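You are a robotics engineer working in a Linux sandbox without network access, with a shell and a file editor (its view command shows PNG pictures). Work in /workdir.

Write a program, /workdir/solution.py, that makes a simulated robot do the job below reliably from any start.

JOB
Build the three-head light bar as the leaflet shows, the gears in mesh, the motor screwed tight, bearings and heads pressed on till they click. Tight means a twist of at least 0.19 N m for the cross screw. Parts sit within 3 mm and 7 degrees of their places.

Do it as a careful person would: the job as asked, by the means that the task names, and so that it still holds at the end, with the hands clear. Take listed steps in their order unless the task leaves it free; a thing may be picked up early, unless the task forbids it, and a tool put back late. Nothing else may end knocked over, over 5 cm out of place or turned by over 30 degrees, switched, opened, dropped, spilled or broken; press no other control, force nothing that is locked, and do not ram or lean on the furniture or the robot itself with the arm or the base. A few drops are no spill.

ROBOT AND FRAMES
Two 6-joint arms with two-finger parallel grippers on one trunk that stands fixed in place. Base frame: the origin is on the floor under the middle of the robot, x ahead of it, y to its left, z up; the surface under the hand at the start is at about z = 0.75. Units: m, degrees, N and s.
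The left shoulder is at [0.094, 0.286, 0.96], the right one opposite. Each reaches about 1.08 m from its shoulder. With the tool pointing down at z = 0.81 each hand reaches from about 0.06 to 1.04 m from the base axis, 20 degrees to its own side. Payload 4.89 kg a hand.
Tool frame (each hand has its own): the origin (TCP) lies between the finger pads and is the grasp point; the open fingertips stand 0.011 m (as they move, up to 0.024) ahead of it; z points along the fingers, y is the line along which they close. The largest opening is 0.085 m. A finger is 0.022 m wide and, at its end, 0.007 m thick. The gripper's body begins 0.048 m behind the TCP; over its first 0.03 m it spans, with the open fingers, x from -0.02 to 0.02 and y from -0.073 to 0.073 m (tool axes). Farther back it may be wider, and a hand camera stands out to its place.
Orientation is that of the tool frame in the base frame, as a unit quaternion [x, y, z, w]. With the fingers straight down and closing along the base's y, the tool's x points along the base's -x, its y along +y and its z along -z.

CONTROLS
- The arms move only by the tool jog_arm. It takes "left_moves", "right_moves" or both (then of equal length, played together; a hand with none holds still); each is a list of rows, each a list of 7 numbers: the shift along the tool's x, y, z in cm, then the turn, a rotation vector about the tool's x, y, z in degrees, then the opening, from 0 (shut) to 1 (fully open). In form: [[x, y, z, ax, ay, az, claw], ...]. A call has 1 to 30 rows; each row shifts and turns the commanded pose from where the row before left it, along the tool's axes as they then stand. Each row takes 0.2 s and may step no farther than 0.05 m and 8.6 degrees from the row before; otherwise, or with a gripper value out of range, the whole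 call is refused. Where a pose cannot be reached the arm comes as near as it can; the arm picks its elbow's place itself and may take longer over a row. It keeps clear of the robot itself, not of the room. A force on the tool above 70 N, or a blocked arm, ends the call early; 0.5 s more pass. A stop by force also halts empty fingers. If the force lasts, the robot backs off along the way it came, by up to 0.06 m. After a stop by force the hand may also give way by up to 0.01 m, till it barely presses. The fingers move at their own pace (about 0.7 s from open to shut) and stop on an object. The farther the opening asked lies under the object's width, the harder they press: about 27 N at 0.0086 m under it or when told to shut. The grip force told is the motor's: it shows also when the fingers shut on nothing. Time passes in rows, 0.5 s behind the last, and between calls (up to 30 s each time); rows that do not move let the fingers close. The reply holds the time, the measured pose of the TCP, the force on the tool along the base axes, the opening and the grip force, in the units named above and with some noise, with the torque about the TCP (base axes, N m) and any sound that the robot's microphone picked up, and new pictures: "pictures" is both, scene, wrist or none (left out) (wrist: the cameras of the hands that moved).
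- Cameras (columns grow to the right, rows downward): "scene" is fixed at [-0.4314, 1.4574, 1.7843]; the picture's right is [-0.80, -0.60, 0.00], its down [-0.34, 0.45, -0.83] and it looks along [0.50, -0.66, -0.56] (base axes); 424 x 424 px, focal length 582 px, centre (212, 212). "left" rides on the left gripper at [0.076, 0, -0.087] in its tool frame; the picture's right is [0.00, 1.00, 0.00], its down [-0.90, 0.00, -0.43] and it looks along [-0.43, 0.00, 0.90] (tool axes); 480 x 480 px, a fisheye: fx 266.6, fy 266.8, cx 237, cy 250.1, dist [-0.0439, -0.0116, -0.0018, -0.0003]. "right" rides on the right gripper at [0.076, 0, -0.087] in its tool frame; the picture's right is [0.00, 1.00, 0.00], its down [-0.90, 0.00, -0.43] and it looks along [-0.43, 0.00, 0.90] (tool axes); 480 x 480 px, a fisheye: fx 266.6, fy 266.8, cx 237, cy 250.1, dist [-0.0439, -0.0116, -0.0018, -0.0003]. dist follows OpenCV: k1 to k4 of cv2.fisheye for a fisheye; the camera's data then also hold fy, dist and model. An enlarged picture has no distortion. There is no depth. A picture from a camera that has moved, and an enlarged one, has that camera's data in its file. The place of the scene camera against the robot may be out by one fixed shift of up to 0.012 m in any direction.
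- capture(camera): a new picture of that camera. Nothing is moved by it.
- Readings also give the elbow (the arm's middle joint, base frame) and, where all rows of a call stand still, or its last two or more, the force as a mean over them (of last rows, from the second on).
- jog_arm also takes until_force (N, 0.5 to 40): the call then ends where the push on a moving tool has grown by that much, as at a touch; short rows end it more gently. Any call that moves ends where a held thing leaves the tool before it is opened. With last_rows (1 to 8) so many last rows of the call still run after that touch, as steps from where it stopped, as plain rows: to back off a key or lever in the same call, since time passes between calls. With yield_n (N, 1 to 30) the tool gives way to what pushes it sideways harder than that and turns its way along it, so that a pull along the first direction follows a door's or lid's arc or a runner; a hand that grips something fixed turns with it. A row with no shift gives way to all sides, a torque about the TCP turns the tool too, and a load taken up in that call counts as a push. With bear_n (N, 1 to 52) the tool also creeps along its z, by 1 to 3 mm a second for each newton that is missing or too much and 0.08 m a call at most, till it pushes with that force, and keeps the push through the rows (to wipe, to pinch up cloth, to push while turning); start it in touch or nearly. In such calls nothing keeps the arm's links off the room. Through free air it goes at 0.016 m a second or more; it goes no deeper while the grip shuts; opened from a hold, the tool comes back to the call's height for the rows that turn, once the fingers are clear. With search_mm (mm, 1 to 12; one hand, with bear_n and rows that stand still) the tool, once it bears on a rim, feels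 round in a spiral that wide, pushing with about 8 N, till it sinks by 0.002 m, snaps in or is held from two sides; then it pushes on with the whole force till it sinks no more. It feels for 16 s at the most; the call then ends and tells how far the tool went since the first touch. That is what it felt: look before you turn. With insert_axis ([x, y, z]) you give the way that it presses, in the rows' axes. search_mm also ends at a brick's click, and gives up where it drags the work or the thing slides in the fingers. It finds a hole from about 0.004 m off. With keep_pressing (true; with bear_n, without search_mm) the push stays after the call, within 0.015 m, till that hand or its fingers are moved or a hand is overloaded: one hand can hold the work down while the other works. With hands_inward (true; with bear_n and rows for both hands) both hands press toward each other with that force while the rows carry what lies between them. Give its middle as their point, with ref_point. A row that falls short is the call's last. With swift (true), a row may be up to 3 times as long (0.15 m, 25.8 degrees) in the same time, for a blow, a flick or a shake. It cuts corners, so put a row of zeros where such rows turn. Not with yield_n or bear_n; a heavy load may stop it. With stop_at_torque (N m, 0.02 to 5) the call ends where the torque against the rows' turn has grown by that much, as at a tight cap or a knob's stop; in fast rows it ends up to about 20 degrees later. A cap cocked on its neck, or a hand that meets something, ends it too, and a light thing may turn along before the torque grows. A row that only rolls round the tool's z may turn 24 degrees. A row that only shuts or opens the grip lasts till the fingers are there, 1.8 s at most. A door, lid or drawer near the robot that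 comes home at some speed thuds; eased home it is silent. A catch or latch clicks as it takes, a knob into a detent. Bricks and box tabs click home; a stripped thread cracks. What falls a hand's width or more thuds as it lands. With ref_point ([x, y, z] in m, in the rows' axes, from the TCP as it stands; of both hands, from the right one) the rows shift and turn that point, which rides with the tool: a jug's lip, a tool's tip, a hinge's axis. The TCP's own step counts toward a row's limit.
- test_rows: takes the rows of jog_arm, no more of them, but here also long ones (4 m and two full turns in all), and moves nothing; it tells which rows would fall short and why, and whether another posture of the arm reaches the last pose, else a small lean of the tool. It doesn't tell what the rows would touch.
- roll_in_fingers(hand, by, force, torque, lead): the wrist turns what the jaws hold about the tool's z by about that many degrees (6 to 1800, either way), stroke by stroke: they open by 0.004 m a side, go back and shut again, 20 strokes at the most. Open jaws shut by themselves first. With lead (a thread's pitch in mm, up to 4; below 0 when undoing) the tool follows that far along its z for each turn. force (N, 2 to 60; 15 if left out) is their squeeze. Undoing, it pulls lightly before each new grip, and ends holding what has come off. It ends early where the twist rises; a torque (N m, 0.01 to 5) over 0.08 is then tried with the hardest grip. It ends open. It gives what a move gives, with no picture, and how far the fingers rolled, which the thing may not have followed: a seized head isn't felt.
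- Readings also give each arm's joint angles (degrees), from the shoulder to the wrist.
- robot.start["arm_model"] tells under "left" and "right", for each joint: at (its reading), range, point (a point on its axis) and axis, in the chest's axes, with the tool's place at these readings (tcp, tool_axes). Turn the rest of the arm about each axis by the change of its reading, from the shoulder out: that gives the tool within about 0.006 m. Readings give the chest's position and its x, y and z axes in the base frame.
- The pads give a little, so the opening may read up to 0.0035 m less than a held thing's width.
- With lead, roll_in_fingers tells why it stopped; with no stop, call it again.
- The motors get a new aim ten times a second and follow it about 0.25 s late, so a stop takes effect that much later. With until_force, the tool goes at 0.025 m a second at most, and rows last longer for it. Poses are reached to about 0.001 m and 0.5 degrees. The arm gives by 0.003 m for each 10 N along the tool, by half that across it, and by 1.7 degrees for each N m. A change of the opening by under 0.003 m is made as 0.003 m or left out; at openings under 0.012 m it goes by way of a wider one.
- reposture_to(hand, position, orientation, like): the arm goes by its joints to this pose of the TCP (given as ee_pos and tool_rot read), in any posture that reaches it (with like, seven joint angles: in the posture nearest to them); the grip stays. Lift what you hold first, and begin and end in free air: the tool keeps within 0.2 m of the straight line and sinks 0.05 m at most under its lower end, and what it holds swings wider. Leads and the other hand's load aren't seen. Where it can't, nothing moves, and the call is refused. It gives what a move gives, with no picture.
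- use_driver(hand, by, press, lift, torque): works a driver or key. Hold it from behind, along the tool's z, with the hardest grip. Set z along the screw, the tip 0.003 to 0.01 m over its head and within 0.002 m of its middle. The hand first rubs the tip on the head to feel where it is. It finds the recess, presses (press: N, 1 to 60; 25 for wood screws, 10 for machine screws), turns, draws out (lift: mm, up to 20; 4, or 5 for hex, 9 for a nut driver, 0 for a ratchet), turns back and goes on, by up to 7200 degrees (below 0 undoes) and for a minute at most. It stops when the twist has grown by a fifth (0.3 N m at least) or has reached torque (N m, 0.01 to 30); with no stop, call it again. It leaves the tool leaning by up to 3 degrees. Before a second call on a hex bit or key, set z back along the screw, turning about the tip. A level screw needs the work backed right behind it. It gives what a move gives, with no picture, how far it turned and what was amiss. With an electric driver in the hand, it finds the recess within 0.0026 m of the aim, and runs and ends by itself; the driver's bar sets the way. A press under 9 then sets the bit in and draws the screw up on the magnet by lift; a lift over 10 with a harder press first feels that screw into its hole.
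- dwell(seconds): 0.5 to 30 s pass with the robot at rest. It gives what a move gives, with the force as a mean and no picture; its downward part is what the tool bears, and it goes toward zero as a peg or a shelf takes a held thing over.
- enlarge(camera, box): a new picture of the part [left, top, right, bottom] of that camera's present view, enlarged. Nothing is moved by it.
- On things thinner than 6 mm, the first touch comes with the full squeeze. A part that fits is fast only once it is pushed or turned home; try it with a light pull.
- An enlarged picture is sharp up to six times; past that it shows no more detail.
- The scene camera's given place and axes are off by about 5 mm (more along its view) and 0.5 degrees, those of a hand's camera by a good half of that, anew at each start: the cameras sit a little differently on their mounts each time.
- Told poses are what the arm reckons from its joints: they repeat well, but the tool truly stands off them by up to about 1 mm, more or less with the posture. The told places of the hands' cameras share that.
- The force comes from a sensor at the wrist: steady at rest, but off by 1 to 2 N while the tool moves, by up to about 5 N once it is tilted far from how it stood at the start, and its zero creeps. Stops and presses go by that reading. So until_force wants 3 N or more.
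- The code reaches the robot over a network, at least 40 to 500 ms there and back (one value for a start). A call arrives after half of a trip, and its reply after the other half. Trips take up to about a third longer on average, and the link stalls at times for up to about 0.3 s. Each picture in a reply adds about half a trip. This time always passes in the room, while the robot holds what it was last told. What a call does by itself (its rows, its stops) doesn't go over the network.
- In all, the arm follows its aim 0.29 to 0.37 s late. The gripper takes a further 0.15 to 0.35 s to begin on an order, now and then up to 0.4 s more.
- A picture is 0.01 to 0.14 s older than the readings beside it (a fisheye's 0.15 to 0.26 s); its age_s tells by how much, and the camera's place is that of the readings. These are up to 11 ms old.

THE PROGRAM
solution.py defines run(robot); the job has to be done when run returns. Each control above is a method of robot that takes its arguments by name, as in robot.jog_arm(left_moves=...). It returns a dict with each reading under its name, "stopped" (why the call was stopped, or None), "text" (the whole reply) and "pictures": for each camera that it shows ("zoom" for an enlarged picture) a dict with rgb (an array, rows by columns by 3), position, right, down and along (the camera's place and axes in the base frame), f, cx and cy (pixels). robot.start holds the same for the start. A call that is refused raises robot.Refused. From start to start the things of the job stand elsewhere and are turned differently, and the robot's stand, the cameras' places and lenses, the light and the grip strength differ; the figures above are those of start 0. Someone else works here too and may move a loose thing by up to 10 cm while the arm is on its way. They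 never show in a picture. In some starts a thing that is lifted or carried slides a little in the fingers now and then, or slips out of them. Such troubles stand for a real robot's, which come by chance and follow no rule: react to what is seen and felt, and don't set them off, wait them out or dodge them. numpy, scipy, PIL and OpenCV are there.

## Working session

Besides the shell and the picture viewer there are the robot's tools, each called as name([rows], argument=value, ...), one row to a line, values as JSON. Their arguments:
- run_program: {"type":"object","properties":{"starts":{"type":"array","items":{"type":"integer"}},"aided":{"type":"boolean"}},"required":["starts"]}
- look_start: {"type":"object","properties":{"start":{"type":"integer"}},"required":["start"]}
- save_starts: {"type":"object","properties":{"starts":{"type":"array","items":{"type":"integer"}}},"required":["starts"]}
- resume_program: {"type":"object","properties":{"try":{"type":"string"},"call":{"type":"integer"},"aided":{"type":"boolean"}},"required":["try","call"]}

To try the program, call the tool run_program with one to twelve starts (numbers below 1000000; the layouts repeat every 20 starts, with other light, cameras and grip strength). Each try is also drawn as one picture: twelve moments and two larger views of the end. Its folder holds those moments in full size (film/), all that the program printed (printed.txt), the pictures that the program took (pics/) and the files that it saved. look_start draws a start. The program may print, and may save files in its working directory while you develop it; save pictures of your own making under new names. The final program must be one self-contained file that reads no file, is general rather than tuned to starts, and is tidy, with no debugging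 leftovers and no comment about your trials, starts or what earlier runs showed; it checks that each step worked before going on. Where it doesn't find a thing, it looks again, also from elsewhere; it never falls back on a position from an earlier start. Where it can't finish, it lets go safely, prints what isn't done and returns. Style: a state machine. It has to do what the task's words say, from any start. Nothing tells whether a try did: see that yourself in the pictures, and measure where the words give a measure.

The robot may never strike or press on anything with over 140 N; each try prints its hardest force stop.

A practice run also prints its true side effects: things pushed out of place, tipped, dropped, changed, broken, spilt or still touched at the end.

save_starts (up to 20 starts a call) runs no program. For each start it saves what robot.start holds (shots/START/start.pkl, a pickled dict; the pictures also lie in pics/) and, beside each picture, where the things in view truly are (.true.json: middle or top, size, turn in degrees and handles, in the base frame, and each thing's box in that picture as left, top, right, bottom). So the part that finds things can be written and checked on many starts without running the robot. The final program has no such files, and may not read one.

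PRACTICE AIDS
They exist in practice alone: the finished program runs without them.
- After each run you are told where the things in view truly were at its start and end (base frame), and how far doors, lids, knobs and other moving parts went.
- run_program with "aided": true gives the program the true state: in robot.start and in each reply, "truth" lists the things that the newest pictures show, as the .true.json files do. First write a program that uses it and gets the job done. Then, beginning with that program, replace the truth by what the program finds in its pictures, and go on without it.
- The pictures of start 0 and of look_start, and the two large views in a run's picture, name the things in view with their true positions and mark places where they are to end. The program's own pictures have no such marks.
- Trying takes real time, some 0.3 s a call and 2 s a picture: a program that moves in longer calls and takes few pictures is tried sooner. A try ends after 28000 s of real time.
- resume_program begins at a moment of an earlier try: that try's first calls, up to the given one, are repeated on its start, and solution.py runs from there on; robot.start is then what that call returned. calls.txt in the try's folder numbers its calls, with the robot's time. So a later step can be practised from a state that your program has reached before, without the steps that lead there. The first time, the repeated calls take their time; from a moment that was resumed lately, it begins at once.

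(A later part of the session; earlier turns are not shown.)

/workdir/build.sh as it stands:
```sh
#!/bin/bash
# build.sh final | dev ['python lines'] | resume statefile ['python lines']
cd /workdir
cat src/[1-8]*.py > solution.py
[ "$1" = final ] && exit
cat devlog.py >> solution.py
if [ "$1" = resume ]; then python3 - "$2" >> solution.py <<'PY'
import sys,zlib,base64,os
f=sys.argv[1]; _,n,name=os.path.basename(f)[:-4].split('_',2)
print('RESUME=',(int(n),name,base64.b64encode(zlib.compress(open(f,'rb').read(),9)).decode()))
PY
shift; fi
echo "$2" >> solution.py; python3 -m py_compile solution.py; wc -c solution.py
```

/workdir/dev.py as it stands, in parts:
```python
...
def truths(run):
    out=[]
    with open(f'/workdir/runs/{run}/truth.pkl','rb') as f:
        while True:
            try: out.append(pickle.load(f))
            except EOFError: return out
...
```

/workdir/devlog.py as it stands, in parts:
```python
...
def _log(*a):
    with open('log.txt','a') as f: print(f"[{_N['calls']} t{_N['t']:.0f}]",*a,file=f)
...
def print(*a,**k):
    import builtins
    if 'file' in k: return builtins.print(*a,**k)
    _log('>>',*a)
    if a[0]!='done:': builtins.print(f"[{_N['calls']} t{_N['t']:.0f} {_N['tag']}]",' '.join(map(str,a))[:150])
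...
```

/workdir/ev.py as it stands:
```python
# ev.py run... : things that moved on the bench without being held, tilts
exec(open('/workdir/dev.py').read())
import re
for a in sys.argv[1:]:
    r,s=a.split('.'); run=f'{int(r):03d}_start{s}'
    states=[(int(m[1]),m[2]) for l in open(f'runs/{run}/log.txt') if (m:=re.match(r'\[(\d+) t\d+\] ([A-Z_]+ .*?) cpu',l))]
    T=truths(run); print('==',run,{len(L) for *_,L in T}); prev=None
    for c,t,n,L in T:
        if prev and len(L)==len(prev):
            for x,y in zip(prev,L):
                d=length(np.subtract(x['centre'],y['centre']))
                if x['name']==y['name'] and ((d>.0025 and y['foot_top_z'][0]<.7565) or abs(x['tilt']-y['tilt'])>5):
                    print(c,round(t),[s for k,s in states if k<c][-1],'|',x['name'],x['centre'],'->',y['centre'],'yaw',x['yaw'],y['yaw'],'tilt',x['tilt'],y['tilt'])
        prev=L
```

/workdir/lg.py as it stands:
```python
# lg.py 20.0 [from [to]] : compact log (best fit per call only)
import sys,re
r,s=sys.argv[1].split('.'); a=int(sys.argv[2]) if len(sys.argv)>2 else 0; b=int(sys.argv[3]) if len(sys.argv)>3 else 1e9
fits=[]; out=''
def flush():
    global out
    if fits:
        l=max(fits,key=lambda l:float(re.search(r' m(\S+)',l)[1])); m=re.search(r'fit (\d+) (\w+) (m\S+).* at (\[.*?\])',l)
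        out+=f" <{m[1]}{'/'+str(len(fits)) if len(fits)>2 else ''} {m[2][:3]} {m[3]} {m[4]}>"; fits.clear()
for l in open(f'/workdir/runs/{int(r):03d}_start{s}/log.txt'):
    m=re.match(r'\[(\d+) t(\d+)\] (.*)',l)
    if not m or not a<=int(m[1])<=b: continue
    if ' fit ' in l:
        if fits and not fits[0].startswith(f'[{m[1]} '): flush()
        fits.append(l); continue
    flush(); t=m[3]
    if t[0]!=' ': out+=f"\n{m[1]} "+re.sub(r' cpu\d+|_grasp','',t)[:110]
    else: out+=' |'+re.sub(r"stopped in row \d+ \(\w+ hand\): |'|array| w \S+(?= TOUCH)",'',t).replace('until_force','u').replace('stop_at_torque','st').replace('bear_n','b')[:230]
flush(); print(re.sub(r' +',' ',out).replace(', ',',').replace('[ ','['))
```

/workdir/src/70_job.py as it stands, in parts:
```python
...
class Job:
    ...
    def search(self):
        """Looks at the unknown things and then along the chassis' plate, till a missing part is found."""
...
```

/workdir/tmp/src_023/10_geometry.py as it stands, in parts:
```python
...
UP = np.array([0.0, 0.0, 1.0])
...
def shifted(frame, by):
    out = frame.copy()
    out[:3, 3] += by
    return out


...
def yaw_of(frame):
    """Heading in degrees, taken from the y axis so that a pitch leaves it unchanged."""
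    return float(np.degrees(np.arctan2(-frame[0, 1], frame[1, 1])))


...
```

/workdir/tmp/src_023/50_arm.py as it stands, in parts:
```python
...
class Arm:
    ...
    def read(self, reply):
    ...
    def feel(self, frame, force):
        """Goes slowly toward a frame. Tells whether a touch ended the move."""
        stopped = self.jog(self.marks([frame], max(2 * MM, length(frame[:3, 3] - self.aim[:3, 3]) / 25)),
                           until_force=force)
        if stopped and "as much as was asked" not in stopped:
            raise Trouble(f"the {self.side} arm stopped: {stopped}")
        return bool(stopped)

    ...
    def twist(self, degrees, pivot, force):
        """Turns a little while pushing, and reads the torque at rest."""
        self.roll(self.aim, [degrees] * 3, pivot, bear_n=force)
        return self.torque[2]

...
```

View /workdir/tmp/b.png

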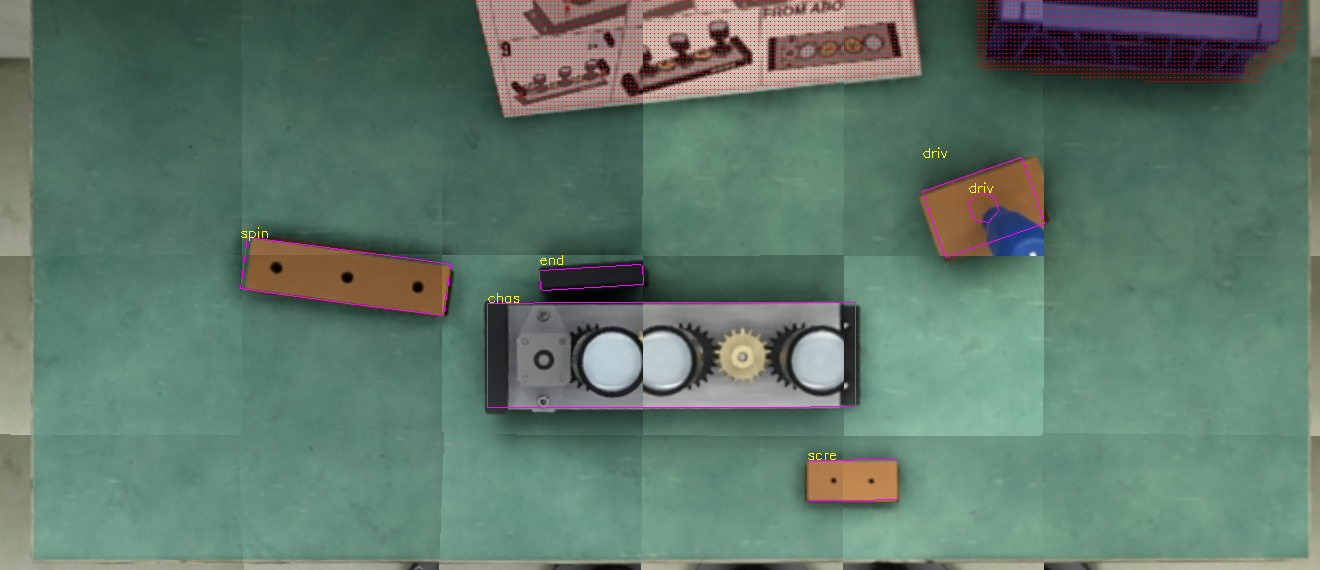

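View /workdir/tmp/a.png

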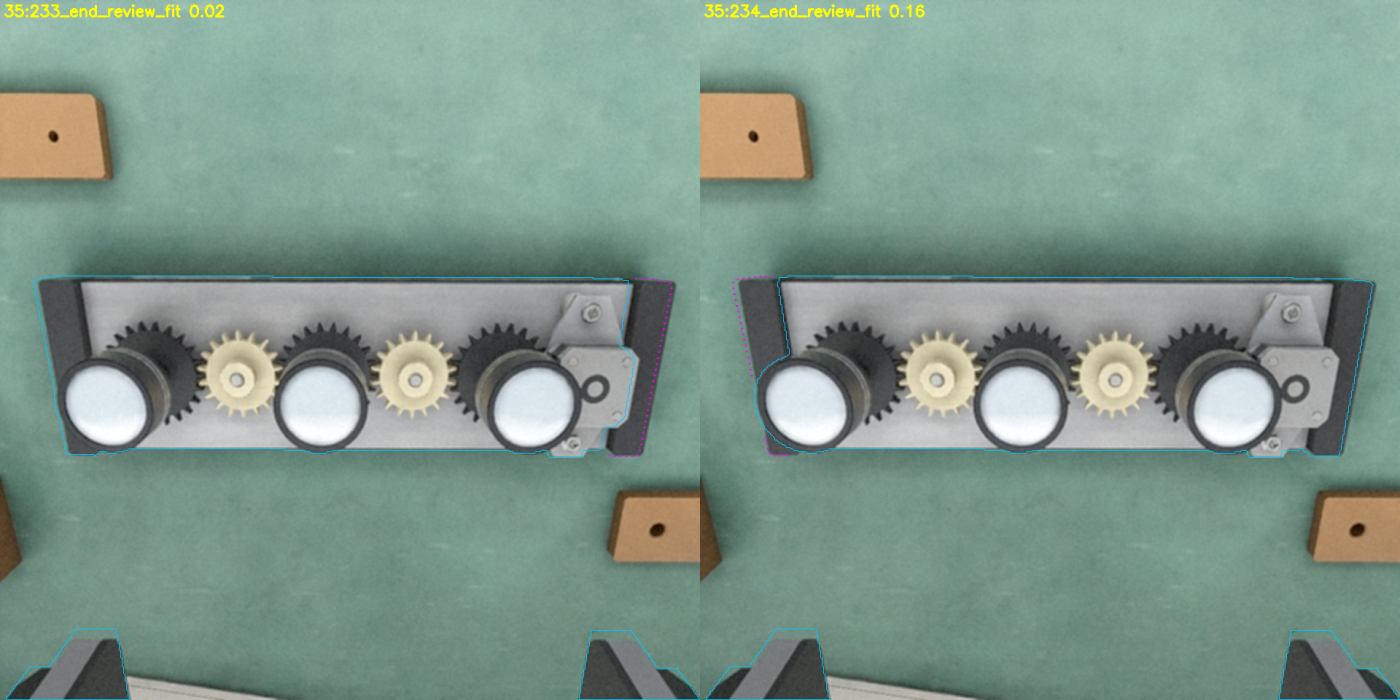

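```bash
cd /workdir && for s in 41 44; do python3 lg.py 24.$s | sed -n 4,10p | cut -c1-220; python3 ev.py 24.$s | head -5 | cut -c1-200; done; echo; python3 lg.py 24.38 | grep -A3 "TIGHTEN screw 2" | cut -c1-1800 | head -8; python3 ev.py 24.0 | head -8 | cut -c1-200;  python3 lg.py 24.0 | sed -n 8,32p | grep -v CHOOSE | cut -c1-200
```

```text
58 CHOOSE bearing 1
58 FETCH bearing 1 left final merit6.0 yaw10 tilt0 <005 BEA m0.96 [627.7 363.3 750.3]> | {u: 6} [627.6 363.5 777. ] F [0.6,0.4,0.6] w 0.0384
66 >> fetch: the fingers missed the bearing
66 RECOVER bearing 1
68 SURVEY bearing 1 | bench 006 22 + 0 clutter [4466,2758] []
106 CHOOSE bearing 1
106 FETCH bearing 1 left final merit6.0 yaw50 tilt0 <007 BEA m0.99 [643.6 461.4 750.2]> | {u: 6} [643.6 461.6 776.4] F [-0.1,0.6,0.6] w 0.038
== 024_start41 {16}
62 171 FETCH bearing 1 | ball bearing [0.628, 0.363, 0.756] -> [0.644, 0.462, 0.756] yaw 80.0 65.0 tilt 0 0
143 346 SET_DOWN bearing 2 | ball bearing [0.385, 0.356, 0.782] -> [0.385, 0.356, 0.756] yaw -148.0 -148.0 tilt 1 1
182 420 SET_DOWN bearing 3 | ball bearing [0.336, 0.205, 0.781] -> [0.336, 0.205, 0.756] yaw -112.0 -112.0 tilt 0 0
353 771 SET_DOWN motor 1 | drive motor [0.386, 0.379, 0.798] -> [0.384, 0.38, 0.772] yaw 30.0 30.0 tilt 0 0
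57 CHOOSE bearing 1
57 FETCH bearing 1 left final merit6.0 yaw20 tilt0 <005 BEA m0.99 [450.2 414.8 750.4]> | {u: 6} [449.9 415.6 776.7] F [0.1,0.4,0.1] w 0.0385
63 >> fetch: the fingers missed the bearing
63 RECOVER bearing 1
65 SURVEY bearing 1 | bench 006 22 + 0 clutter [3491,4258] []
103 CHOOSE bearing 1
103 FETCH bearing 1 left final merit6.0 yaw50 tilt0 <007 BEA m0.99 [717.1 353.7 750.3]> | {u: 6} [717.7 353.3 776.5] F [-0.1,-0.5,0.1] w 0.038
== 024_start44 {16}
61 169 FETCH bearing 1 | ball bearing [0.45, 0.415, 0.756] -> [0.543, 0.442, 0.756] yaw -50.0 -57.0 tilt 0 0

542 TIGHTEN screw 2 tight | {b: 10} [524.7 252.2 971.5] F [-0.4,0.72,9.01] w 0.0268 T [-0.08,0.18,0.09] ypr [41.8 0.3 -0.2] | {b: 10} [525.3 252. 971.6] F [-0.69,0.67,9.52] w 0.0268 T [-0.06,0.16,0.1] ypr [40.6 0.4 -0.1] | {b: 10} [525.6 251.9 971.6] F [-0.8,0.9,9.56] w 0.0268 T [-0.09,0.14,0.13] ypr [39.8 0.4 0. ] | {b: 10} [525.8 251.8 971.6] F [-0.82,0.81,9.87] w 0.0268 T [-0.07,0.11,0.13] ypr [39. 0.5 -0.1] | {b: 10} [524.8 252.3 971.6] F [-0.95,0.68,9.92] w 0.0268 T [-0.07,0.16,0.15] ypr [37.6 0.3 -0.4] | {b: 10} [525.1 252.3 971.6] F [-0.85,0.66,8.81] w 0.0268 T [-0.06,0.06,0.2] ypr [36.8 0.3 -0.3] | {b: 10} [525.5 252.1 971.6] F [-1.04,0.55,9.66] w 0.0268 T [-0.03,0.11,0.03] ypr [35.6 0.4 -0.2] | {b: 10} [525.9 252. 971.9] F [-0.58,0.67,9.11] w 0.0268 T [-0.05,0.22,0.02] ypr [34.7 0.5 0. ] | {b: 10} [524.9 251.4 971.7] F [-1.25,0.79,10.08] w 0.0268 T [-0.08,0.18,0.02] ypr [33.6 0.1 -0.1] | {b: 10} [525. 252.3 971.6] F [-1.13,0.61,9.66] w 0.0268 T [-0.07,0.08,0.02] ypr [32.6 0.3 -0.3] | {b: 10} [525.2 252.3 971.6] F [-0.78,0.81,9.92] w 0.0268 T [-0.05,0.15,0.02] ypr [31.6 0.3 -0.3] | {b: 10} [525.4 252.2 971.6] F [-0.76,0.82,9.52] w 0.0268 T [-0.08,0.11,0.01] ypr [30.7 0.4 -0.2] | {b: 10} [525.4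 252.1 971.8] F [-0.69,0.94,9.65] w 0.0268 T [-0.1,0.18,0.01] ypr [29.7 0.4 -0.1] | {b: 10} [525.7 252. 971.8] F [-0.62,1.0,9.77] w 0.0268 T [-0.12,0.15,0.03] ypr [28.7 0.5 0. ] | {b: 10} [525.9 252. 971.8] F [-0.83,0.91,9.08] w 0.0268 T [-0.12,0.21,0.01] ypr [27.5 0.5 -0. ] | {b: 10} [524.9 252.5 971.8] F [-0.55,0.74,9.29] w 0.0268 T [-0.09,0.23,0.02] ypr [26.6 0.3 -0.4] | {b: 10} [525.1 252.4 971.8] F [-0.54,0.99,9.64] w 0.0268 T [-0.15,0.16,0.02] ypr [25.7 0.3 -0.3] | {b: 10} [525.3 252.4 971.7] F [-0.69,0.93,9.52] w 0.0268 T [-0.11,0.15,0.01] ypr [24.7 0.4 -0.3] | {b: 1
571 >> tighten: the screw is not tight yet
571 RECOVER screw 2 tight
572 CHOOSE screw 2 tight
--
581 TIGHTEN screw 2 tight | {b: 10} [526.9 250.6 971.5] F [-0.79,0.33,10.13] w 0.0268 T [-0.05,0.21,0.32] ypr [100.5 -0.1 0.4] | {b: 5} [527.2 250.7 971.5] F [-0.34,0.54,4.97] w 0.0268 T [-0.06,0.03,0.03] ypr [101.2 -0. 0.5] | {b: 5} [527.4 250.7 971.5] F [-0.41,0.57,4.15] w 0.0268 T [-0.04,0.04,0.0] ypr [102.7 -0.1 0.5] | {b: 5} [527.5 250.7 971.5] F [-0.16,0.77,4.79] w 0.0268 T [-0.09,0.08,0.0] ypr [104.7 -0.1 0.6] | {u: 4} [527.4 250.7 990.3] F [0.4,0.6,-0.7] w 0.0268 <204/6 DRI m0.96 [2.4 0.2 -162.2]>
587 >> done: screw 2 tight (0.32 N m)
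587 CHOOSE driver back in its stand
== 024_start0 {16}
66 184 FETCH spindle 1 | geared spindle [0.81, 0.549, 0.815] -> [0.774, 0.715, 0.793] yaw 124.0 -142.0 tilt 0 80
68 187 FETCH spindle 1 | geared spindle [0.774, 0.714, 0.792] -> [0.756, 0.725, 0.771] yaw -142.0 -125.0 tilt 80 114
117 300 ALIGN bearing 1 | ball bearing [0.498, 0.579, 0.786] -> [0.566, 0.444, 0.762] yaw -12.0 -81.0 tilt 0 146
273 658 FETCH bearing 3 | ball bearing [0.566, 0.444, 0.762] -> [0.568, 0.442, 0.764] yaw -81.0 -68.0 tilt 146 148
276 667 SET_DOWN bearing 3 | ball bearing [0.567, 0.514, 0.788] -> [0.568, 0.515, 0.762] yaw -68.0 -68.0 tilt 149 149
278 669 SET_DOWN bearing 3 | ball bearing [0.568, 0.515, 0.762] -> [0.568, 0.51, 0.756] yaw -68.0 -71.0 tilt 149 180
328 795 SET_DOWN spindle 1 | geared spindle [0.755, 0.724, 0.8] -> [0.738, 0.724, 0.875] yaw -125.0 -170.0 tilt 114 4
107 FETCH bearing 1 left final merit6.0 yaw60 tilt0 <007 BEA m0.99 [498.1 580. 750.2]> | {u: 6} [498.4 579.7 776.8] F [0.6,0.1,0.7] w 0.0384
116 ALIGN bearing 1 | {} [555.6 370.4 866.7] F [0.5,0.5,0.1] w 0.0 the held thing left the tool
117 >> align: the left arm stopped: stopped in row 11 (left hand): the held thing left the tool; the commanded pos
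117 RECOVER bearing 1
119 SURVEY bearing 1 | bench 008 22 + 0 clutter [4261,3429] [(44,([762.,721.]))]
157 INSPECT bearing 1 <009 BEA m0.10 [557.6 338.4 785.5]>
164 FETCH bearing 1 left final merit6.0 yaw130 tilt0 <010 BEA m0.93 [642.2 726.4 750.2]> | {u: 6} [642.1 726.1 776.9] F [0.5,-0.3,0.6] w 0.038
172 ALIGN bearing 1 <011 BEA m0.90 [-0.3 -0. -27.2]> <013 CHA m0.89 [563.4 256.1 750.2]>
175 SEAT bearing 1 | {u: 5} [562.4 341.2 814.1] F [0.2,-0.1,-0.5] w 0.0252 TOUCH | {b: 8} [562.4 341.1 813.8] F [-3.68,-1.97,6.98] w 0.0252 | {b: 12} [562.7 341.4 811.9] F [-2.56,-2.23,8.98] w 0.0252
182 PRESS bearing 1 | {u: 4} [562.9 341.1 820.7] F [0.6,0.0,1.0] w 0.0136 TOUCH | {b: 20} [562.9 341.2 820.4] F [-2.28,-1.32,16.62] w 0.0136 | {b: 27} [562.8 341.1 819.4] F [-5.39,-0.66,24.44] w 0.013
190 CHECK bearing 1 <014 BEA m0.89 [562.6 340.9 783.3]>
191 >> done: bearing 1 (it clicked)
191 FETCH bearing 2 left final merit6.0 yaw0 tilt0 <015 BEA m0.94 [735.1 533.6 750.1]> | {u: 6} [735.9 533.1 776. ] F [0.4,-0.2,0.3] w 0.0376
200 ALIGN bearing 2 <016 BEA m0.96 [-0.9 -0. -25.9]> <018 wor m0.81 [563.7 255.3 750.3]>
203 SEAT bearing 2 | {u: 5} [565.2 237.4 811. ] F [0.8,-0.3,1.2] w 0.0256 TOUCH
206 PRESS bearing 2 | {u: 4} [564.6 237.1 820.5] F [0.6,-0.3,1.3] w 0.0128 TOUCH | {b: 20} [564.9 237.2 820.3] F [-4.39,-0.23,16.69] w 0.0128 | {b: 27} [564.6 237.3 819.3] F [-6.6,0.14,24.29] w 0.0128
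214 CHECK bearing 2 <019 BEA m0.89 [563.9 237.4 783.2]>
215 >> done: bearing 2 (it clicked)
215 FETCH bearing 3 left passing merit4.2 yaw90 tilt25 <020 BEA m0.11 [562.9 445.3 750. ]>
218 >> fetch: the bearing is not where it was
```

```bash
cd /workdir && awk -F'[][ ]' '$2>=530 && $2<=587' runs/024_start38/log.txt | grep -v " fit " | sed -e "s/'bear_n'/b/; s/'stop_at_torque'/st/; s/'until_force'/u/; s/  */ /g; s/w 0.026[0-9]//" | cut -c1-190 | awk 'NR<18 || NR>34' ; python3 - <<'E'
exec(open('/workdir/dev.py').read())
last=None
for c,t,_,T in truths('024_start38'):
    s=[(x.get('place') or x.get('middle_m') or {k:v for k,v in x.items() if 'mid' in k or 'turn' in k}) for x in T if 'screw' in x['name']]
    if 500<c<600 and s and s!=last: print(c,s); last=s
E
```

```text
[531 t1148] {u: 4} [524.7 252.9 974.7] F [0.2, 0.6, -0.4]  stopped in row 5 (left hand): TOUCH
[532 t1155] {b: 8, st: 0.1} [525.1 252.3 972.2] F [-1.7, -0.3, 7.4]  T [-0.15, 0.07, 0.02] ypr [63.6 0.5 -0.2]
[533 t1161] {b: 8, st: 0.1} [525.1 252.3 972.1] F [-1.5, 0.1, 8.2]  T [-0.07, 0.22, 0.02] ypr [-4.1 0.1 -0.3]
[534 t1168] {b: 8, st: 0.1} [524.5 251.8 972. ] F [-0.8, 0.4, 7.8]  T [-0.06, 0.2, 0.03] ypr [-71.4 -0. 0.2]
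[535 t1175] {b: 8, st: 0.1} [525.8 252.7 971.7] F [-0.8, 0.6, 7.4]  T [-0.06, 0.09, 0.02] ypr [-139.1 -0.1 0.1]
[540 t1185] {u: 4} [525.1 251.6 971.9] F [0.4, 0.2, 0.6]  stopped in row 7 (left hand): TOUCH
[541 t1191] {b: 8, st: 0.1} [524.5 252.1 971.6] F [-0.4, -0.5, 7.0]  T [-0.26, 0.0, 0.01] ypr [63.5 0.3 -0.3]
[542 t1195] {b: 8, st: 0.1} [524.5 252.4 971.5] F [0.3, 0.6, 0.6]  T [-0.13, 0.0, 0.03] ypr [42.6 0.3 -0.4] stopped in row 12 (left hand): the torque grew by the amount asked
[542 t1195] TIGHTEN screw 2 tight cpu78
[543 t1196] {b: 10} [524.7 252.2 971.5] F [-0.4, 0.72, 9.01]  T [-0.08, 0.18, 0.09] ypr [41.8 0.3 -0.2]
[544 t1198] {b: 10} [525.3 252. 971.6] F [-0.69, 0.67, 9.52]  T [-0.06, 0.16, 0.1] ypr [40.6 0.4 -0.1]
[545 t1199] {b: 10} [525.6 251.9 971.6] F [-0.8, 0.9, 9.56]  T [-0.09, 0.14, 0.13] ypr [39.8 0.4 0. ]
[546 t1200] {b: 10} [525.8 251.8 971.6] F [-0.82, 0.81, 9.87]  T [-0.07, 0.11, 0.13] ypr [39. 0.5 -0.1]
[547 t1202] {b: 10} [524.8 252.3 971.6] F [-0.95, 0.68, 9.92]  T [-0.07, 0.16, 0.15] ypr [37.6 0.3 -0.4]
[548 t1203] {b: 10} [525.1 252.3 971.6] F [-0.85, 0.66, 8.81]  T [-0.06, 0.06, 0.2] ypr [36.8 0.3 -0.3]
[549 t1204] {b: 10} [525.5 252.1 971.6] F [-1.04, 0.55, 9.66]  T [-0.03, 0.11, 0.03] ypr [35.6 0.4 -0.2]
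[550 t1206] {b: 10} [525.9 252. 971.9] F [-0.58, 0.67, 9.11]  T [-0.05, 0.22, 0.02] ypr [34.7 0.5 0. ]
[568 t1231] {b: 5} [525.6 252.2 971.5] F [-0.34, 0.99, 5.2]  T [-0.09, 0.03, 0.0] ypr [18.8 0.5 -0. ]
[569 t1233] {b: 5} [525.7 252.3 971.5] F [-0.28, 0.56, 5.23]  T [-0.03, 0.07, 0.0] ypr [20.9 0.5 -0.1]
[570 t1236] {u: 4} [525.8 252.2 991.5] F [0.3, 0.7, -0.5] 
[571 t1236] >> tighten: the screw is not tight yet
[571 t1236] RECOVER screw 2 tight cpu78
[572 t1238] CHOOSE screw 2 tight cpu78
[572 t1238] DRIVE screw 2 tight cpu78
[580 t1258] {u: 4} [527.3 251.1 974.1] F [0.4, 1.0, -0.8]  stopped in row 9 (left hand): TOUCH
[581 t1262] {b: 8, st: 0.1} [526.5 250.6 971.5] F [0.1, -0.2, 0.4]  T [-0.12, 0.03, 0.06] ypr [100.9 -0. 0.3] stopped in row 16 (left hand): the torque grew by the amount asked
[581 t1262] TIGHTEN screw 2 tight cpu78
[582 t1264] {b: 10} [526.9 250.6 971.5] F [-0.79, 0.33, 10.13]  T [-0.05, 0.21, 0.32] ypr [100.5 -0.1 0.4]
[583 t1265] {b: 5} [527.2 250.7 971.5] F [-0.34, 0.54, 4.97]  T [-0.06, 0.03, 0.03] ypr [101.2 -0. 0.5]
[584 t1266] {b: 5} [527.4 250.7 971.5] F [-0.41, 0.57, 4.15]  T [-0.04, 0.04, 0.0] ypr [102.7 -0.1 0.5]
[585 t1268] {b: 5} [527.5 250.7 971.5] F [-0.16, 0.77, 4.79]  T [-0.09, 0.08, 0.0] ypr [104.7 -0.1 0.6]
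[586 t1271] {u: 4} [527.4 250.7 990.3] F [0.4, 0.6, -0.7] 
[587 t1271] >> done: screw 2 tight (0.32 N m)
[587 t1271] CHOOSE driver back in its stand cpu79
[587 t1271] STOW driver back in its stand cpu79
```

```bash
cd /workdir && cat > tq.py <<'E'
import re,glob,sys
for f in sorted(sum([glob.glob(f'runs/0{r}_*/log.txt') for r in sys.argv[1:]],[])):
    cur=None; out=[]; turned=0
    for l in open(f):
        if 'TIGHTEN' in l: cur=[]; out.append((turned,cur))
        elif 'done: screw' in l: turned=0
        elif "'stop_at_torque'" in l: turned+=1
        elif cur is not None and "'bear_n': 10" in l: cur.append(re.search(r"T \[[^\]]*, ([-\d.]+)\]",l)[1].replace('0.','.'))
    if out: print(f.split('/')[1],' | '.join(f'({t}) '+' '.join(c[:12]) for t,c in out))
E
python3 tq.py 21 23 24
```

```text
021_start23 (15) .01 .03 .25 .27 .28 | (16) .02 .06 .29
021_start24 (15) .03 .13 .14 .14 .19 .19 .23 .21 .23 .25 .04 .23 | (14) .02 .1 .24 .27 .25 .29
021_start26 (14) .03 .08 .16 .13 .2 .0 .01 .02 .03 .02 .02 .02 | (15) -.01 .05 .15 .16 .11 .14 .16 .2 .19 .19 .26 .27
021_start27 (15) .07 .19 .23 .25 .21 .2 .27 .3 | (16) .04 .08 .24 .28
023_start28 (15) .06 .09 .14 .1 .16 .17 .16 .24 .23 .02 .02 .1 | (15) .06 .32
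023_start29 (14) .03 .05 .17 .14 .18 .15 -.01 .02 .09 .2 .25 .28 | (14) .12 .09 .1 .09 .1 .17 .19 .0 .02 .11 .24 .22
023_start30 (15) .11 .15 .04 .02 .0 .03 .02 .02 .04 .03 .01 .01 | (15) .04 .05 .21 .17 .21 .18 .07 .26 .23 .23 .29
023_start31 (16) .08 .07 .21 .21 .23 .26 .26 .25 .24 .23 .25 .34 | (14) .05 .16 .13 .14 .04 .05 .14 .17 .2 .24 .3
023_start32 (14) .12 .16 .18 .19 .21 .15 .23 .04 .03 .11 .22 .2 | (15) .05 .12 .16 .15 .2 .03 .02 .21 .23 .24 .31
023_start33 (15) .05 .04 .1 .1 .16 .21 .2 .21 .22 .21 .27 .28 | (15) .05 .11 .16 .18 .19 .21 .2 .22 .23 .03 .03 .07
023_start34 (15) .06 .38 | (15) .05 .07 .01 .02 .05 .21 .23 .25 .24 .22 .25 .25
024_start35 (16) -.04 .01 .08 .1 .19 .15 -.02 -.02 -.02 -.01 .0 -.02 | (15) -.01 .14 .1 .14 .17 .19 .2 .25 -.02 -.02 .03 .25
024_start36 (15) .03 .06 .11 .15 .16 .2 .14 .24 .24 .21 .25 .23 | (15) .09 .15 .33
024_start37 (16) .01 .03 .16 .17 .16 .17 .21 .19 .2 .21 .22 .01 | (15) .03 .05 .16 .17 .13 .18 .17 .16 .25 .01 .01 .02
024_start38 (15) .13 .16 .19 .14 .17 .19 .18 .22 .25 .26 .33 | (16) .09 .1 .13 .13 .15 .2 .03 .02 .02 .02 .02 .01 | (17) .32
024_start39 (15) .13 .15 .16 .17 .16 .19 .18 .23 .24 .23 .28 | (15) .03 .09 .15 .2 .2 .23 .24 .19 .22 .29
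024_start40 (16) .0 -.02 .0 -.01 -.04 .0 .0 -.02 -.01 -.01 -.01 -.01 | (16) -.01 .0 -.01 -.01 .01 .19 .18 .18 .22 .25 .24 .24
024_start41 (15) .0 .02 .14 .16 .17 .18 .2 .24 .23 .26 .0 -.03 | (16) .0 .2 .17 .23 -.02 -.01 .23 .31
024_start42 (14) .06 .12 .02 .0 .01 .2 .2 .18 .22 .21 .18 .19 | (17) .23 .48
024_start43 (15) .09 .12 .1 .08 .12 -.01 .0 .04 .22 .23 .25 .21 | (15) .06 .09 .1 .08 .2 .14 .17 .14 .2 .2 .27 .28
024_start44 (14) .03 .02 .17 .27 .27 .02 .04 .27 .27 .31 | (15) .05 .16 .02 .01 .02 .23 .28
```

```bash
cd /workdir && python3 - <<'E'
exec(open('/workdir/dev.py').read())
for c,t,(n,r),T in truths('024_start38'):
    if 536<c<580: print(c,n,[(x['name'][:12]) for x in T]); 
    if c==539: print([x for x in T if 'screw' in x['name'] or 'driver' in x['name']])
E
cat ev.py
```

```text
537 jog_arm ['short bar ch', 'geared spind', 'geared spind', 'geared spind', 'idler gear', 'motor sleeve', 'end block', 'idler gear', 'motor sleeve', 'end block', 'drive motor', 'ball bearing', 'beam head', 'ball bearing', 'beam head', 'ball bearing']
538 enlarge ['short bar ch', 'geared spind', 'geared spind', 'geared spind', 'idler gear', 'motor sleeve', 'end block', 'idler gear', 'motor sleeve', 'end block', 'drive motor', 'ball bearing', 'beam head', 'ball bearing', 'beam head', 'ball bearing']
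539 jog_arm ['short bar ch', 'geared spind', 'geared spind', 'geared spind', 'idler gear', 'motor sleeve', 'end block', 'idler gear', 'motor sleeve', 'end block', 'drive motor', 'ball bearing', 'beam head', 'ball bearing', 'beam head', 'ball bearing']
[]
540 jog_arm ['short bar ch', 'geared spind', 'geared spind', 'geared spind', 'idler gear', 'motor sleeve', 'end block', 'idler gear', 'motor sleeve', 'end block', 'drive motor', 'ball bearing', 'beam head', 'ball bearing', 'beam head', 'ball bearing']
541 jog_arm ['short bar ch', 'geared spind', 'geared spind', 'geared spind', 'idler gear', 'motor sleeve', 'end block', 'idler gear', 'motor sleeve', 'end block', 'drive motor', 'ball bearing', 'beam head', 'ball bearing', 'beam head', 'ball bearing']
542 jog_arm ['short bar ch', 'geared spind', 'geared spind', 'geared spind', 'idler gear', 'motor sleeve', 'end block', 'idler gear', 'motor sleeve', 'end block', 'drive motor', 'ball bearing', 'beam head', 'ball bearing', 'beam head', 'ball bearing']
543 jog_arm ['short bar ch', 'geared spind', 'geared spind', 'geared spind', 'idler gear', 'motor sleeve', 'end block', 'idler gear', 'motor sleeve', 'end block', 'drive motor', 'ball bearing', 'beam head', 'ball bearing', 'beam head', 'ball bearing']
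544 jog_arm ['short bar ch', 'geared spind', 'geared spind', 'geared spind', 'idler gear', 'motor sleeve', 'end block', 'idler gear', 'motor sleeve', 'end block', 'drive motor', 'ball bearing', 'beam head', 'ball bearing', 'beam head', 'ball bearing']
545 jog_arm ['short bar ch', 'geared spind', 'geared spind', 'geared spind', 'idler gear', 'motor sleeve', 'end block', 'idler gear', 'motor sleeve', 'end block', 'drive motor', 'ball bearing', 'beam head', 'ball bearing', 'beam head', 'ball bearing']
546 jog_arm ['short bar ch', 'geared spind', 'geared spind', 'geared spind', 'idler gear', 'motor sleeve', 'end block', 'idler gear', 'motor sleeve', 'end block', 'drive motor', 'ball bearing', 'beam head', 'ball bearing', 'beam head', 'ball bearing']
547 jog_arm ['short bar ch', 'geared spind', 'geared spind', 'geared spind', 'idler gear', 'motor sleeve', 'end block', 'idler gear', 'motor sleeve', 'end block', 'drive motor', 'ball bearing', 'beam head', 'ball bearing', 'beam head', 'ball bearing']
548 jog_arm ['short bar ch', 'geared spind', 'geared spind', 'geared spind', 'idler gear', 'motor sleeve', 'end block', 'idler gear', 'motor sleeve', 'end block', 'drive motor', 'ball bearing', 'beam head', 'ball bearing', 'beam head', 'ball bearing']
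549 jog_arm ['short bar ch', 'geared spind', 'geared spind', 'geared spind', 'idler gear', 'motor sleeve', 'end block', 'idler gear', 'motor sleeve', 'end block', 'drive motor', 'ball bearing', 'beam head', 'ball bearing', 'beam head', 'ball bearing']
550 jog_arm ['short bar ch', 'geared spind', 'geared spind', 'geared spind', 'idler gear', 'motor sleeve', 'end block', 'idler gear', 'motor sleeve', 'end block', 'drive motor', 'ball bearing', 'beam head', 'ball bearing', 'beam head', 'ball bearing']
551 jog_arm ['short bar ch', 'geared spind', 'geared spind', 'geared spind', 'idler gear', 'motor sleeve', 'end block', 'idler gear', 'motor sleeve', 'end block', 'drive motor', 'ball bearing', 'beam head', 'ball bearing', 'beam head', 'ball bearing']
552 jog_arm ['short bar ch', 'geared spind', 'geared spind', 'geared spind', 'idler gear', 'motor sleeve', 'end block', 'idler gear', 'motor sleeve', 'end block', 'drive motor', 'ball bearing', 'beam head', 'ball bearing', 'beam head', 'ball bearing']
553 jog_arm ['short bar ch', 'geared spind', 'geared spind', 'geared spind', 'idler gear', 'motor sleeve', 'end block', 'idler gear', 'motor sleeve', 'end block', 'drive motor', 'ball bearing', 'beam head', 'ball bearing', 'beam head', 'ball bearing']
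554 jog_arm ['short bar ch', 'geared spind', 'geared spind', 'geared spind', 'idler gear', 'motor sleeve', 'end block', 'idler gear', 'motor sleeve', 'end block', 'drive motor', 'ball bearing', 'beam head', 'ball bearing', 'beam head', 'ball bearing']
555 jog_arm ['short bar ch', 'geared spind', 'geared spind', 'geared spind', 'idler gear', 'motor sleeve', 'end block', 'idler gear', 'motor sleeve', 'end block', 'drive motor', 'ball bearing', 'beam head', 'ball bearing', 'beam head', 'ball bearing']
556 jog_arm ['short bar ch', 'geared spind', 'geared spind', 'geared spind', 'idler gear', 'motor sleeve', 'end block', 'idler gear', 'motor sleeve', 'end block', 'drive motor', 'ball bearing', 'beam head', 'ball bearing', 'beam head', 'ball bearing']
557 jog_arm ['short bar ch', 'geared spind', 'geared spind', 'geared spind', 'idler gear', 'motor sleeve', 'end block', 'idler gear', 'motor sleeve', 'end block', 'drive motor', 'ball bearing', 'beam head', 'ball bearing', 'beam head', 'ball bearing']
558 jog_arm ['short bar ch', 'geared spind', 'geared spind', 'geared spind', 'idler gear', 'motor sleeve', 'end block', 'idler gear', 'motor sleeve', 'end block', 'drive motor', 'ball bearing', 'beam head', 'ball bearing', 'beam head', 'ball bearing']
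559 jog_arm ['short bar ch', 'geared spind', 'geared spind', 'geared spind', 'idler gear', 'motor sleeve', 'end block', 'idler gear', 'motor sleeve', 'end block', 'drive motor', 'ball bearing', 'beam head', 'ball bearing', 'beam head', 'ball bearing']
560 jog_arm ['short bar ch', 'geared spind', 'geared spind', 'geared spind', 'idler gear', 'motor sleeve', 'end block', 'idler gear', 'motor sleeve', 'end block', 'drive motor', 'ball bearing', 'beam head', 'ball bearing', 'beam head', 'ball bearing']
561 jog_arm ['short bar ch', 'geared spind', 'geared spind', 'geared spind', 'idler gear', 'motor sleeve', 'end block', 'idler gear', 'motor sleeve', 'end block', 'drive motor', 'ball bearing', 'beam head', 'ball bearing', 'beam head', 'ball bearing']
562 jog_arm ['short bar ch', 'geared spind', 'geared spind', 'geared spind', 'idler gear', 'motor sleeve', 'end block', 'idler gear', 'motor sleeve', 'end block', 'drive motor', 'ball bearing', 'beam head', 'ball bearing', 'beam head', 'ball bearing']
563 jog_arm ['short bar ch', 'geared spind', 'geared spind', 'geared spind', 'idler gear', 'motor sleeve', 'end block', 'idler gear', 'motor sleeve', 'end block', 'drive motor', 'ball bearing', 'beam head', 'ball bearing', 'beam head', 'ball bearing']
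564 jog_arm ['short bar ch', 'geared spind', 'geared spind', 'geared spind', 'idler gear', 'motor sleeve', 'end block', 'idler gear', 'motor sleeve', 'end block', 'drive motor', 'ball bearing', 'beam head', 'ball bearing', 'beam head', 'ball bearing']
565 jog_arm ['short bar ch', 'geared spind', 'geared spind', 'geared spind', 'idler gear', 'motor sleeve', 'end block', 'idler gear', 'motor sleeve', 'end block', 'drive motor', 'ball bearing', 'beam head', 'ball bearing', 'beam head', 'ball bearing']
566 jog_arm ['short bar ch', 'geared spind', 'geared spind', 'geared spind', 'idler gear', 'motor sleeve', 'end block', 'idler gear', 'motor sleeve', 'end block', 'drive motor', 'ball bearing', 'beam head', 'ball bearing', 'beam head', 'ball bearing']
567 jog_arm ['short bar ch', 'geared spind', 'geared spind', 'geared spind', 'idler gear', 'motor sleeve', 'end block', 'idler gear', 'motor sleeve', 'end block', 'drive motor', 'ball bearing', 'beam head', 'ball bearing', 'beam head', 'ball bearing']
568 jog_arm ['short bar ch', 'geared spind', 'geared spind', 'geared spind', 'idler gear', 'motor sleeve', 'end block', 'idler gear', 'motor sleeve', 'end block', 'drive motor', 'ball bearing', 'beam head', 'ball bearing', 'beam head', 'ball bearing']
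569 jog_arm ['short bar ch', 'geared spind', 'geared spind', 'geared spind', 'idler gear', 'motor sleeve', 'end block', 'idler gear', 'motor sleeve', 'end block', 'drive motor', 'ball bearing', 'beam head', 'ball bearing', 'beam head', 'ball bearing']
570 jog_arm ['short bar ch', 'geared spind', 'geared spind', 'geared spind', 'idler gear', 'motor sleeve', 'end block', 'idler gear', 'motor sleeve', 'end block', 'drive motor', 'ball bearing', 'beam head', 'ball bearing', 'beam head', 'ball bearing']
571 enlarge ['short bar ch', 'geared spind', 'geared spind', 'geared spind', 'idler gear', 'motor sleeve', 'end block', 'idler gear', 'motor sleeve', 'end block', 'drive motor', 'ball bearing', 'beam head', 'ball bearing', 'beam head', 'ball bearing']
572 jog_arm ['short bar ch', 'geared spind', 'geared spind', 'geared spind', 'idler gear', 'motor sleeve', 'end block', 'idler gear', 'motor sleeve', 'end block', 'drive motor', 'ball bearing', 'beam head', 'ball bearing', 'beam head', 'ball bearing']
573 jog_arm ['short bar ch', 'geared spind', 'geared spind', 'geared spind', 'idler gear', 'motor sleeve', 'end block', 'idler gear', 'motor sleeve', 'end block', 'drive motor', 'ball bearing', 'beam head', 'ball bearing', 'beam head', 'ball bearing']
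574 enlarge ['short bar ch', 'geared spind', 'geared spind', 'geared spind', 'idler gear', 'motor sleeve', 'end block', 'idler gear', 'motor sleeve', 'end block', 'drive motor', 'ball bearing', 'beam head', 'ball bearing', 'beam head', 'ball bearing']
575 enlarge ['short bar ch', 'geared spind', 'geared spind', 'geared spind', 'idler gear', 'motor sleeve', 'end block', 'idler gear', 'motor sleeve', 'end block', 'drive motor', 'ball bearing', 'beam head', 'ball bearing', 'beam head', 'ball bearing']
576 jog_arm ['short bar ch', 'geared spind', 'geared spind', 'geared spind', 'idler gear', 'motor sleeve', 'end block', 'idler gear', 'motor sleeve', 'end block', 'drive motor', 'ball bearing', 'beam head', 'ball bearing', 'beam head', 'ball bearing']
577 jog_arm ['short bar ch', 'geared spind', 'geared spind', 'geared spind', 'idler gear', 'motor sleeve', 'end block', 'idler gear', 'motor sleeve', 'end block', 'drive motor', 'ball bearing', 'beam head', 'ball bearing', 'beam head', 'ball bearing']
578 jog_arm ['short bar ch', 'geared spind', 'geared spind', 'geared spind', 'idler gear', 'motor sleeve', 'end block', 'idler gear', 'motor sleeve', 'end block', 'drive motor', 'ball bearing', 'beam head', 'ball bearing', 'beam head', 'ball bearing']
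579 jog_arm ['short bar ch', 'geared spind', 'geared spind', 'geared spind', 'idler gear', 'motor sleeve', 'end block', 'idler gear', 'motor sleeve', 'end block', 'drive motor', 'ball bearing', 'beam head', 'ball bearing', 'beam head', 'ball bearing']
# ev.py run... : things that moved on the bench without being held, tilts
exec(open('/workdir/dev.py').read())
import re
for a in sys.argv[1:]:
    r,s=a.split('.'); run=f'{int(r):03d}_start{s}'
    states=[(int(m[1]),m[2]) for l in open(f'runs/{run}/log.txt') if (m:=re.match(r'\[(\d+) t\d+\] ([A-Z_]+ .*?) cpu',l))]
    T=truths(run); print('==',run,{len(L) for *_,L in T}); prev=None
    for c,t,n,L in T:
        if prev and len(L)==len(prev):
            for x,y in zip(prev,L):
                d=length(np.subtract(x['centre'],y['centre']))
                if x['name']==y['name'] and ((d>.0025 and y['foot_top_z'][0]<.7565) or abs(x['tilt']-y['tilt'])>5):
                    print(c,round(t),[s for k,s in states if k<c][-1],'|',x['name'],x['centre'],'->',y['centre'],'yaw',x['yaw'],y['yaw'],'tilt',x['tilt'],y['tilt'])
        prev=L
```

```bash
cd /workdir && ls runs/024_start38/state_05* && cat > tmp/x5.py <<'E'
_last={}
def _tr(o):
    T=o['truth']; s=[x for x in T if 'cross screw' in x['name']]; m=[x for x in T if 'drive motor' in x['name']][0]
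    return ' '.join(f"s{x['yaw']:.0f}/{x['foot_top_z'][1]:.4f}" for x in s)+f" m{m['yaw']:.0f}/{m['tilt']}/{m['centre'][2]} c{T[0]['yaw']:.0f}"
_read=Arm.read
def _read2(arm,o): _last['o']=o; return _read(arm,o)
Arm.read=_read2
def _steps(arm,tip,step,n,force,limit):
    for k in range(n):
        t=arm.twist(-step,tip,force); _log('EXP',f'y{yaw_of(arm.frame):.1f} z{arm.frame[2,3]*1000:.1f} T{t:.2f}',_tr(_last['o']),_last['o'].get('heard') or '')
        if t>limit: break
def _out(arm,tip):
    for _ in range(8):
        if arm.twist(1.5,tip,5)<.03: break
    arm.twist(2,tip,5); _log('EXP out',_tr(_last['o'])); arm.feel(shifted(arm.frame,.02*UP),4)
def _exp(job):
    arm=job.arm; arm.aim=arm.frame.copy(); tip=job.tip
    for c in ('scene','left','right'): job.robot.capture(camera=c)
    EXP(job,arm,tip)
Job.drive=_exp
E
./build.sh resume runs/024_start38/state_0572_drive.pkl "$(cat tmp/x5.py)
def EXP(job,arm,tip):
    arm.feel(shifted(arm.aim,-.016*UP),4); _steps(arm,tip,10,8,8,.08); _steps(arm,tip,1,90,10,.5); _out(arm,tip)
    d=job.bench.work.frame[:3,1]*-.074; F=pose(arm.frame[:3,3]+.04*UP,100); arm.follow([shifted(arm.aim,.04*UP),F,shifted(F,d)],rest=3)
    top=job.screw_top+d; arm.settle(pose(top+.007*UP,100)@pose(-tip)); arm.feel(shifted(arm.aim,-.016*UP),4)
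    _steps(arm,tip,2,60,8,.08); _steps(arm,tip,1,60,10,.6); _out(arm,tip)
"
```

```text
runs/024_start38/state_0571_recover.pkl
runs/024_start38/state_0572_choose.pkl
runs/024_start38/state_0572_drive.pkl
runs/024_start38/state_0587_choose.pkl
runs/024_start38/state_0594_choose.pkl
442241 solution.py
```

resume_program(try="024_start38", call=539, aided=true)

```text
start 38: the program ran to its end; ended at 1330 s after 101 calls; force stops 0; side effects: lb tools pz is still touched; picture: runs/025_start38/film.png
truly, at the start (base frame, m): short bar chassis middle [0.488, 0.122, 0.783], turned -90.0 degrees; geared spindle middle [0.506, 0.372, 0.785], turned 175.0 degrees; geared spindle middle [0.601, 0.453, 0.791], turned -57.0 degrees; geared spindle middle [0.697, 0.281, 0.785], turned 12.0 degrees; idler gear middle [0.386, 0.342, 0.76], turned 105.0 degrees; motor sleeve middle [0.383, 0.423, 0.763], turned -26.0 degrees; end block middle [0.582, 0.259, 0.768], turned 168.0 degrees; idler gear middle [0.347, 0.075, 0.76], turned -55.0 degrees; motor sleeve middle [0.576, 0.062, 0.763], turned 120.0 degrees; end block middle [0.424, -0.185, 0.768], turned 3.0 degrees; drive motor middle [0.579, 0.629, 0.772], turned 112.0 degrees; ball bearing middle [0.331, 0.271, 0.756], turned 136.0 degrees; beam head middle [0.698, -0.242, 0.77], turned 142.0 degrees; ball bearing middle [0.708, 0.538, 0.756], turned 80.0 degrees; beam head middle [0.7, 0.134, 0.77], turned -107.0 degrees; ball bearing middle [0.416, 0.495, 0.756], turned 140.0 degrees
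truly, at the end (base frame, m): short bar chassis middle [0.489, 0.122, 0.783], turned -90.0 degrees; geared spindle middle [0.489, 0.001, 0.82], turned 172.0 degrees; geared spindle middle [0.489, 0.104, 0.82], turned -74.0 degrees; geared spindle middle [0.489, 0.208, 0.82], turned 25.0 degrees; idler gear middle [0.489, 0.053, 0.805], turned 110.0 degrees; motor sleeve middle [0.525, 0.252, 0.796], turned -25.0 degrees; end block middle [0.582, 0.259, 0.768], turned 168.0 degrees; idler gear middle [0.489, 0.156, 0.805], turned -130.0 degrees; motor sleeve middle [0.451, 0.252, 0.796], turned -163.0 degrees; end block middle [0.424, -0.185, 0.768], turned 3.0 degrees; drive motor middle [0.489, 0.252, 0.817], turned 90.0 degrees; beam head middle [0.698, -0.242, 0.77], turned 142.0 degrees; beam head middle [0.7, 0.134, 0.77], turned -107.0 degrees; beam head middle [0.644, 0.014, 0.77], turned -37.0 degrees; cross screw middle [0.525, 0.252, 0.809], turned -133.0 degrees; cross screw middle [0.451, 0.252, 0.809], turned -100.0 degrees
[673 t1330 ] Not done: screw 2 tight, driver back in its stand, head 1, head 2, head 3, end block 1, end block 2
```

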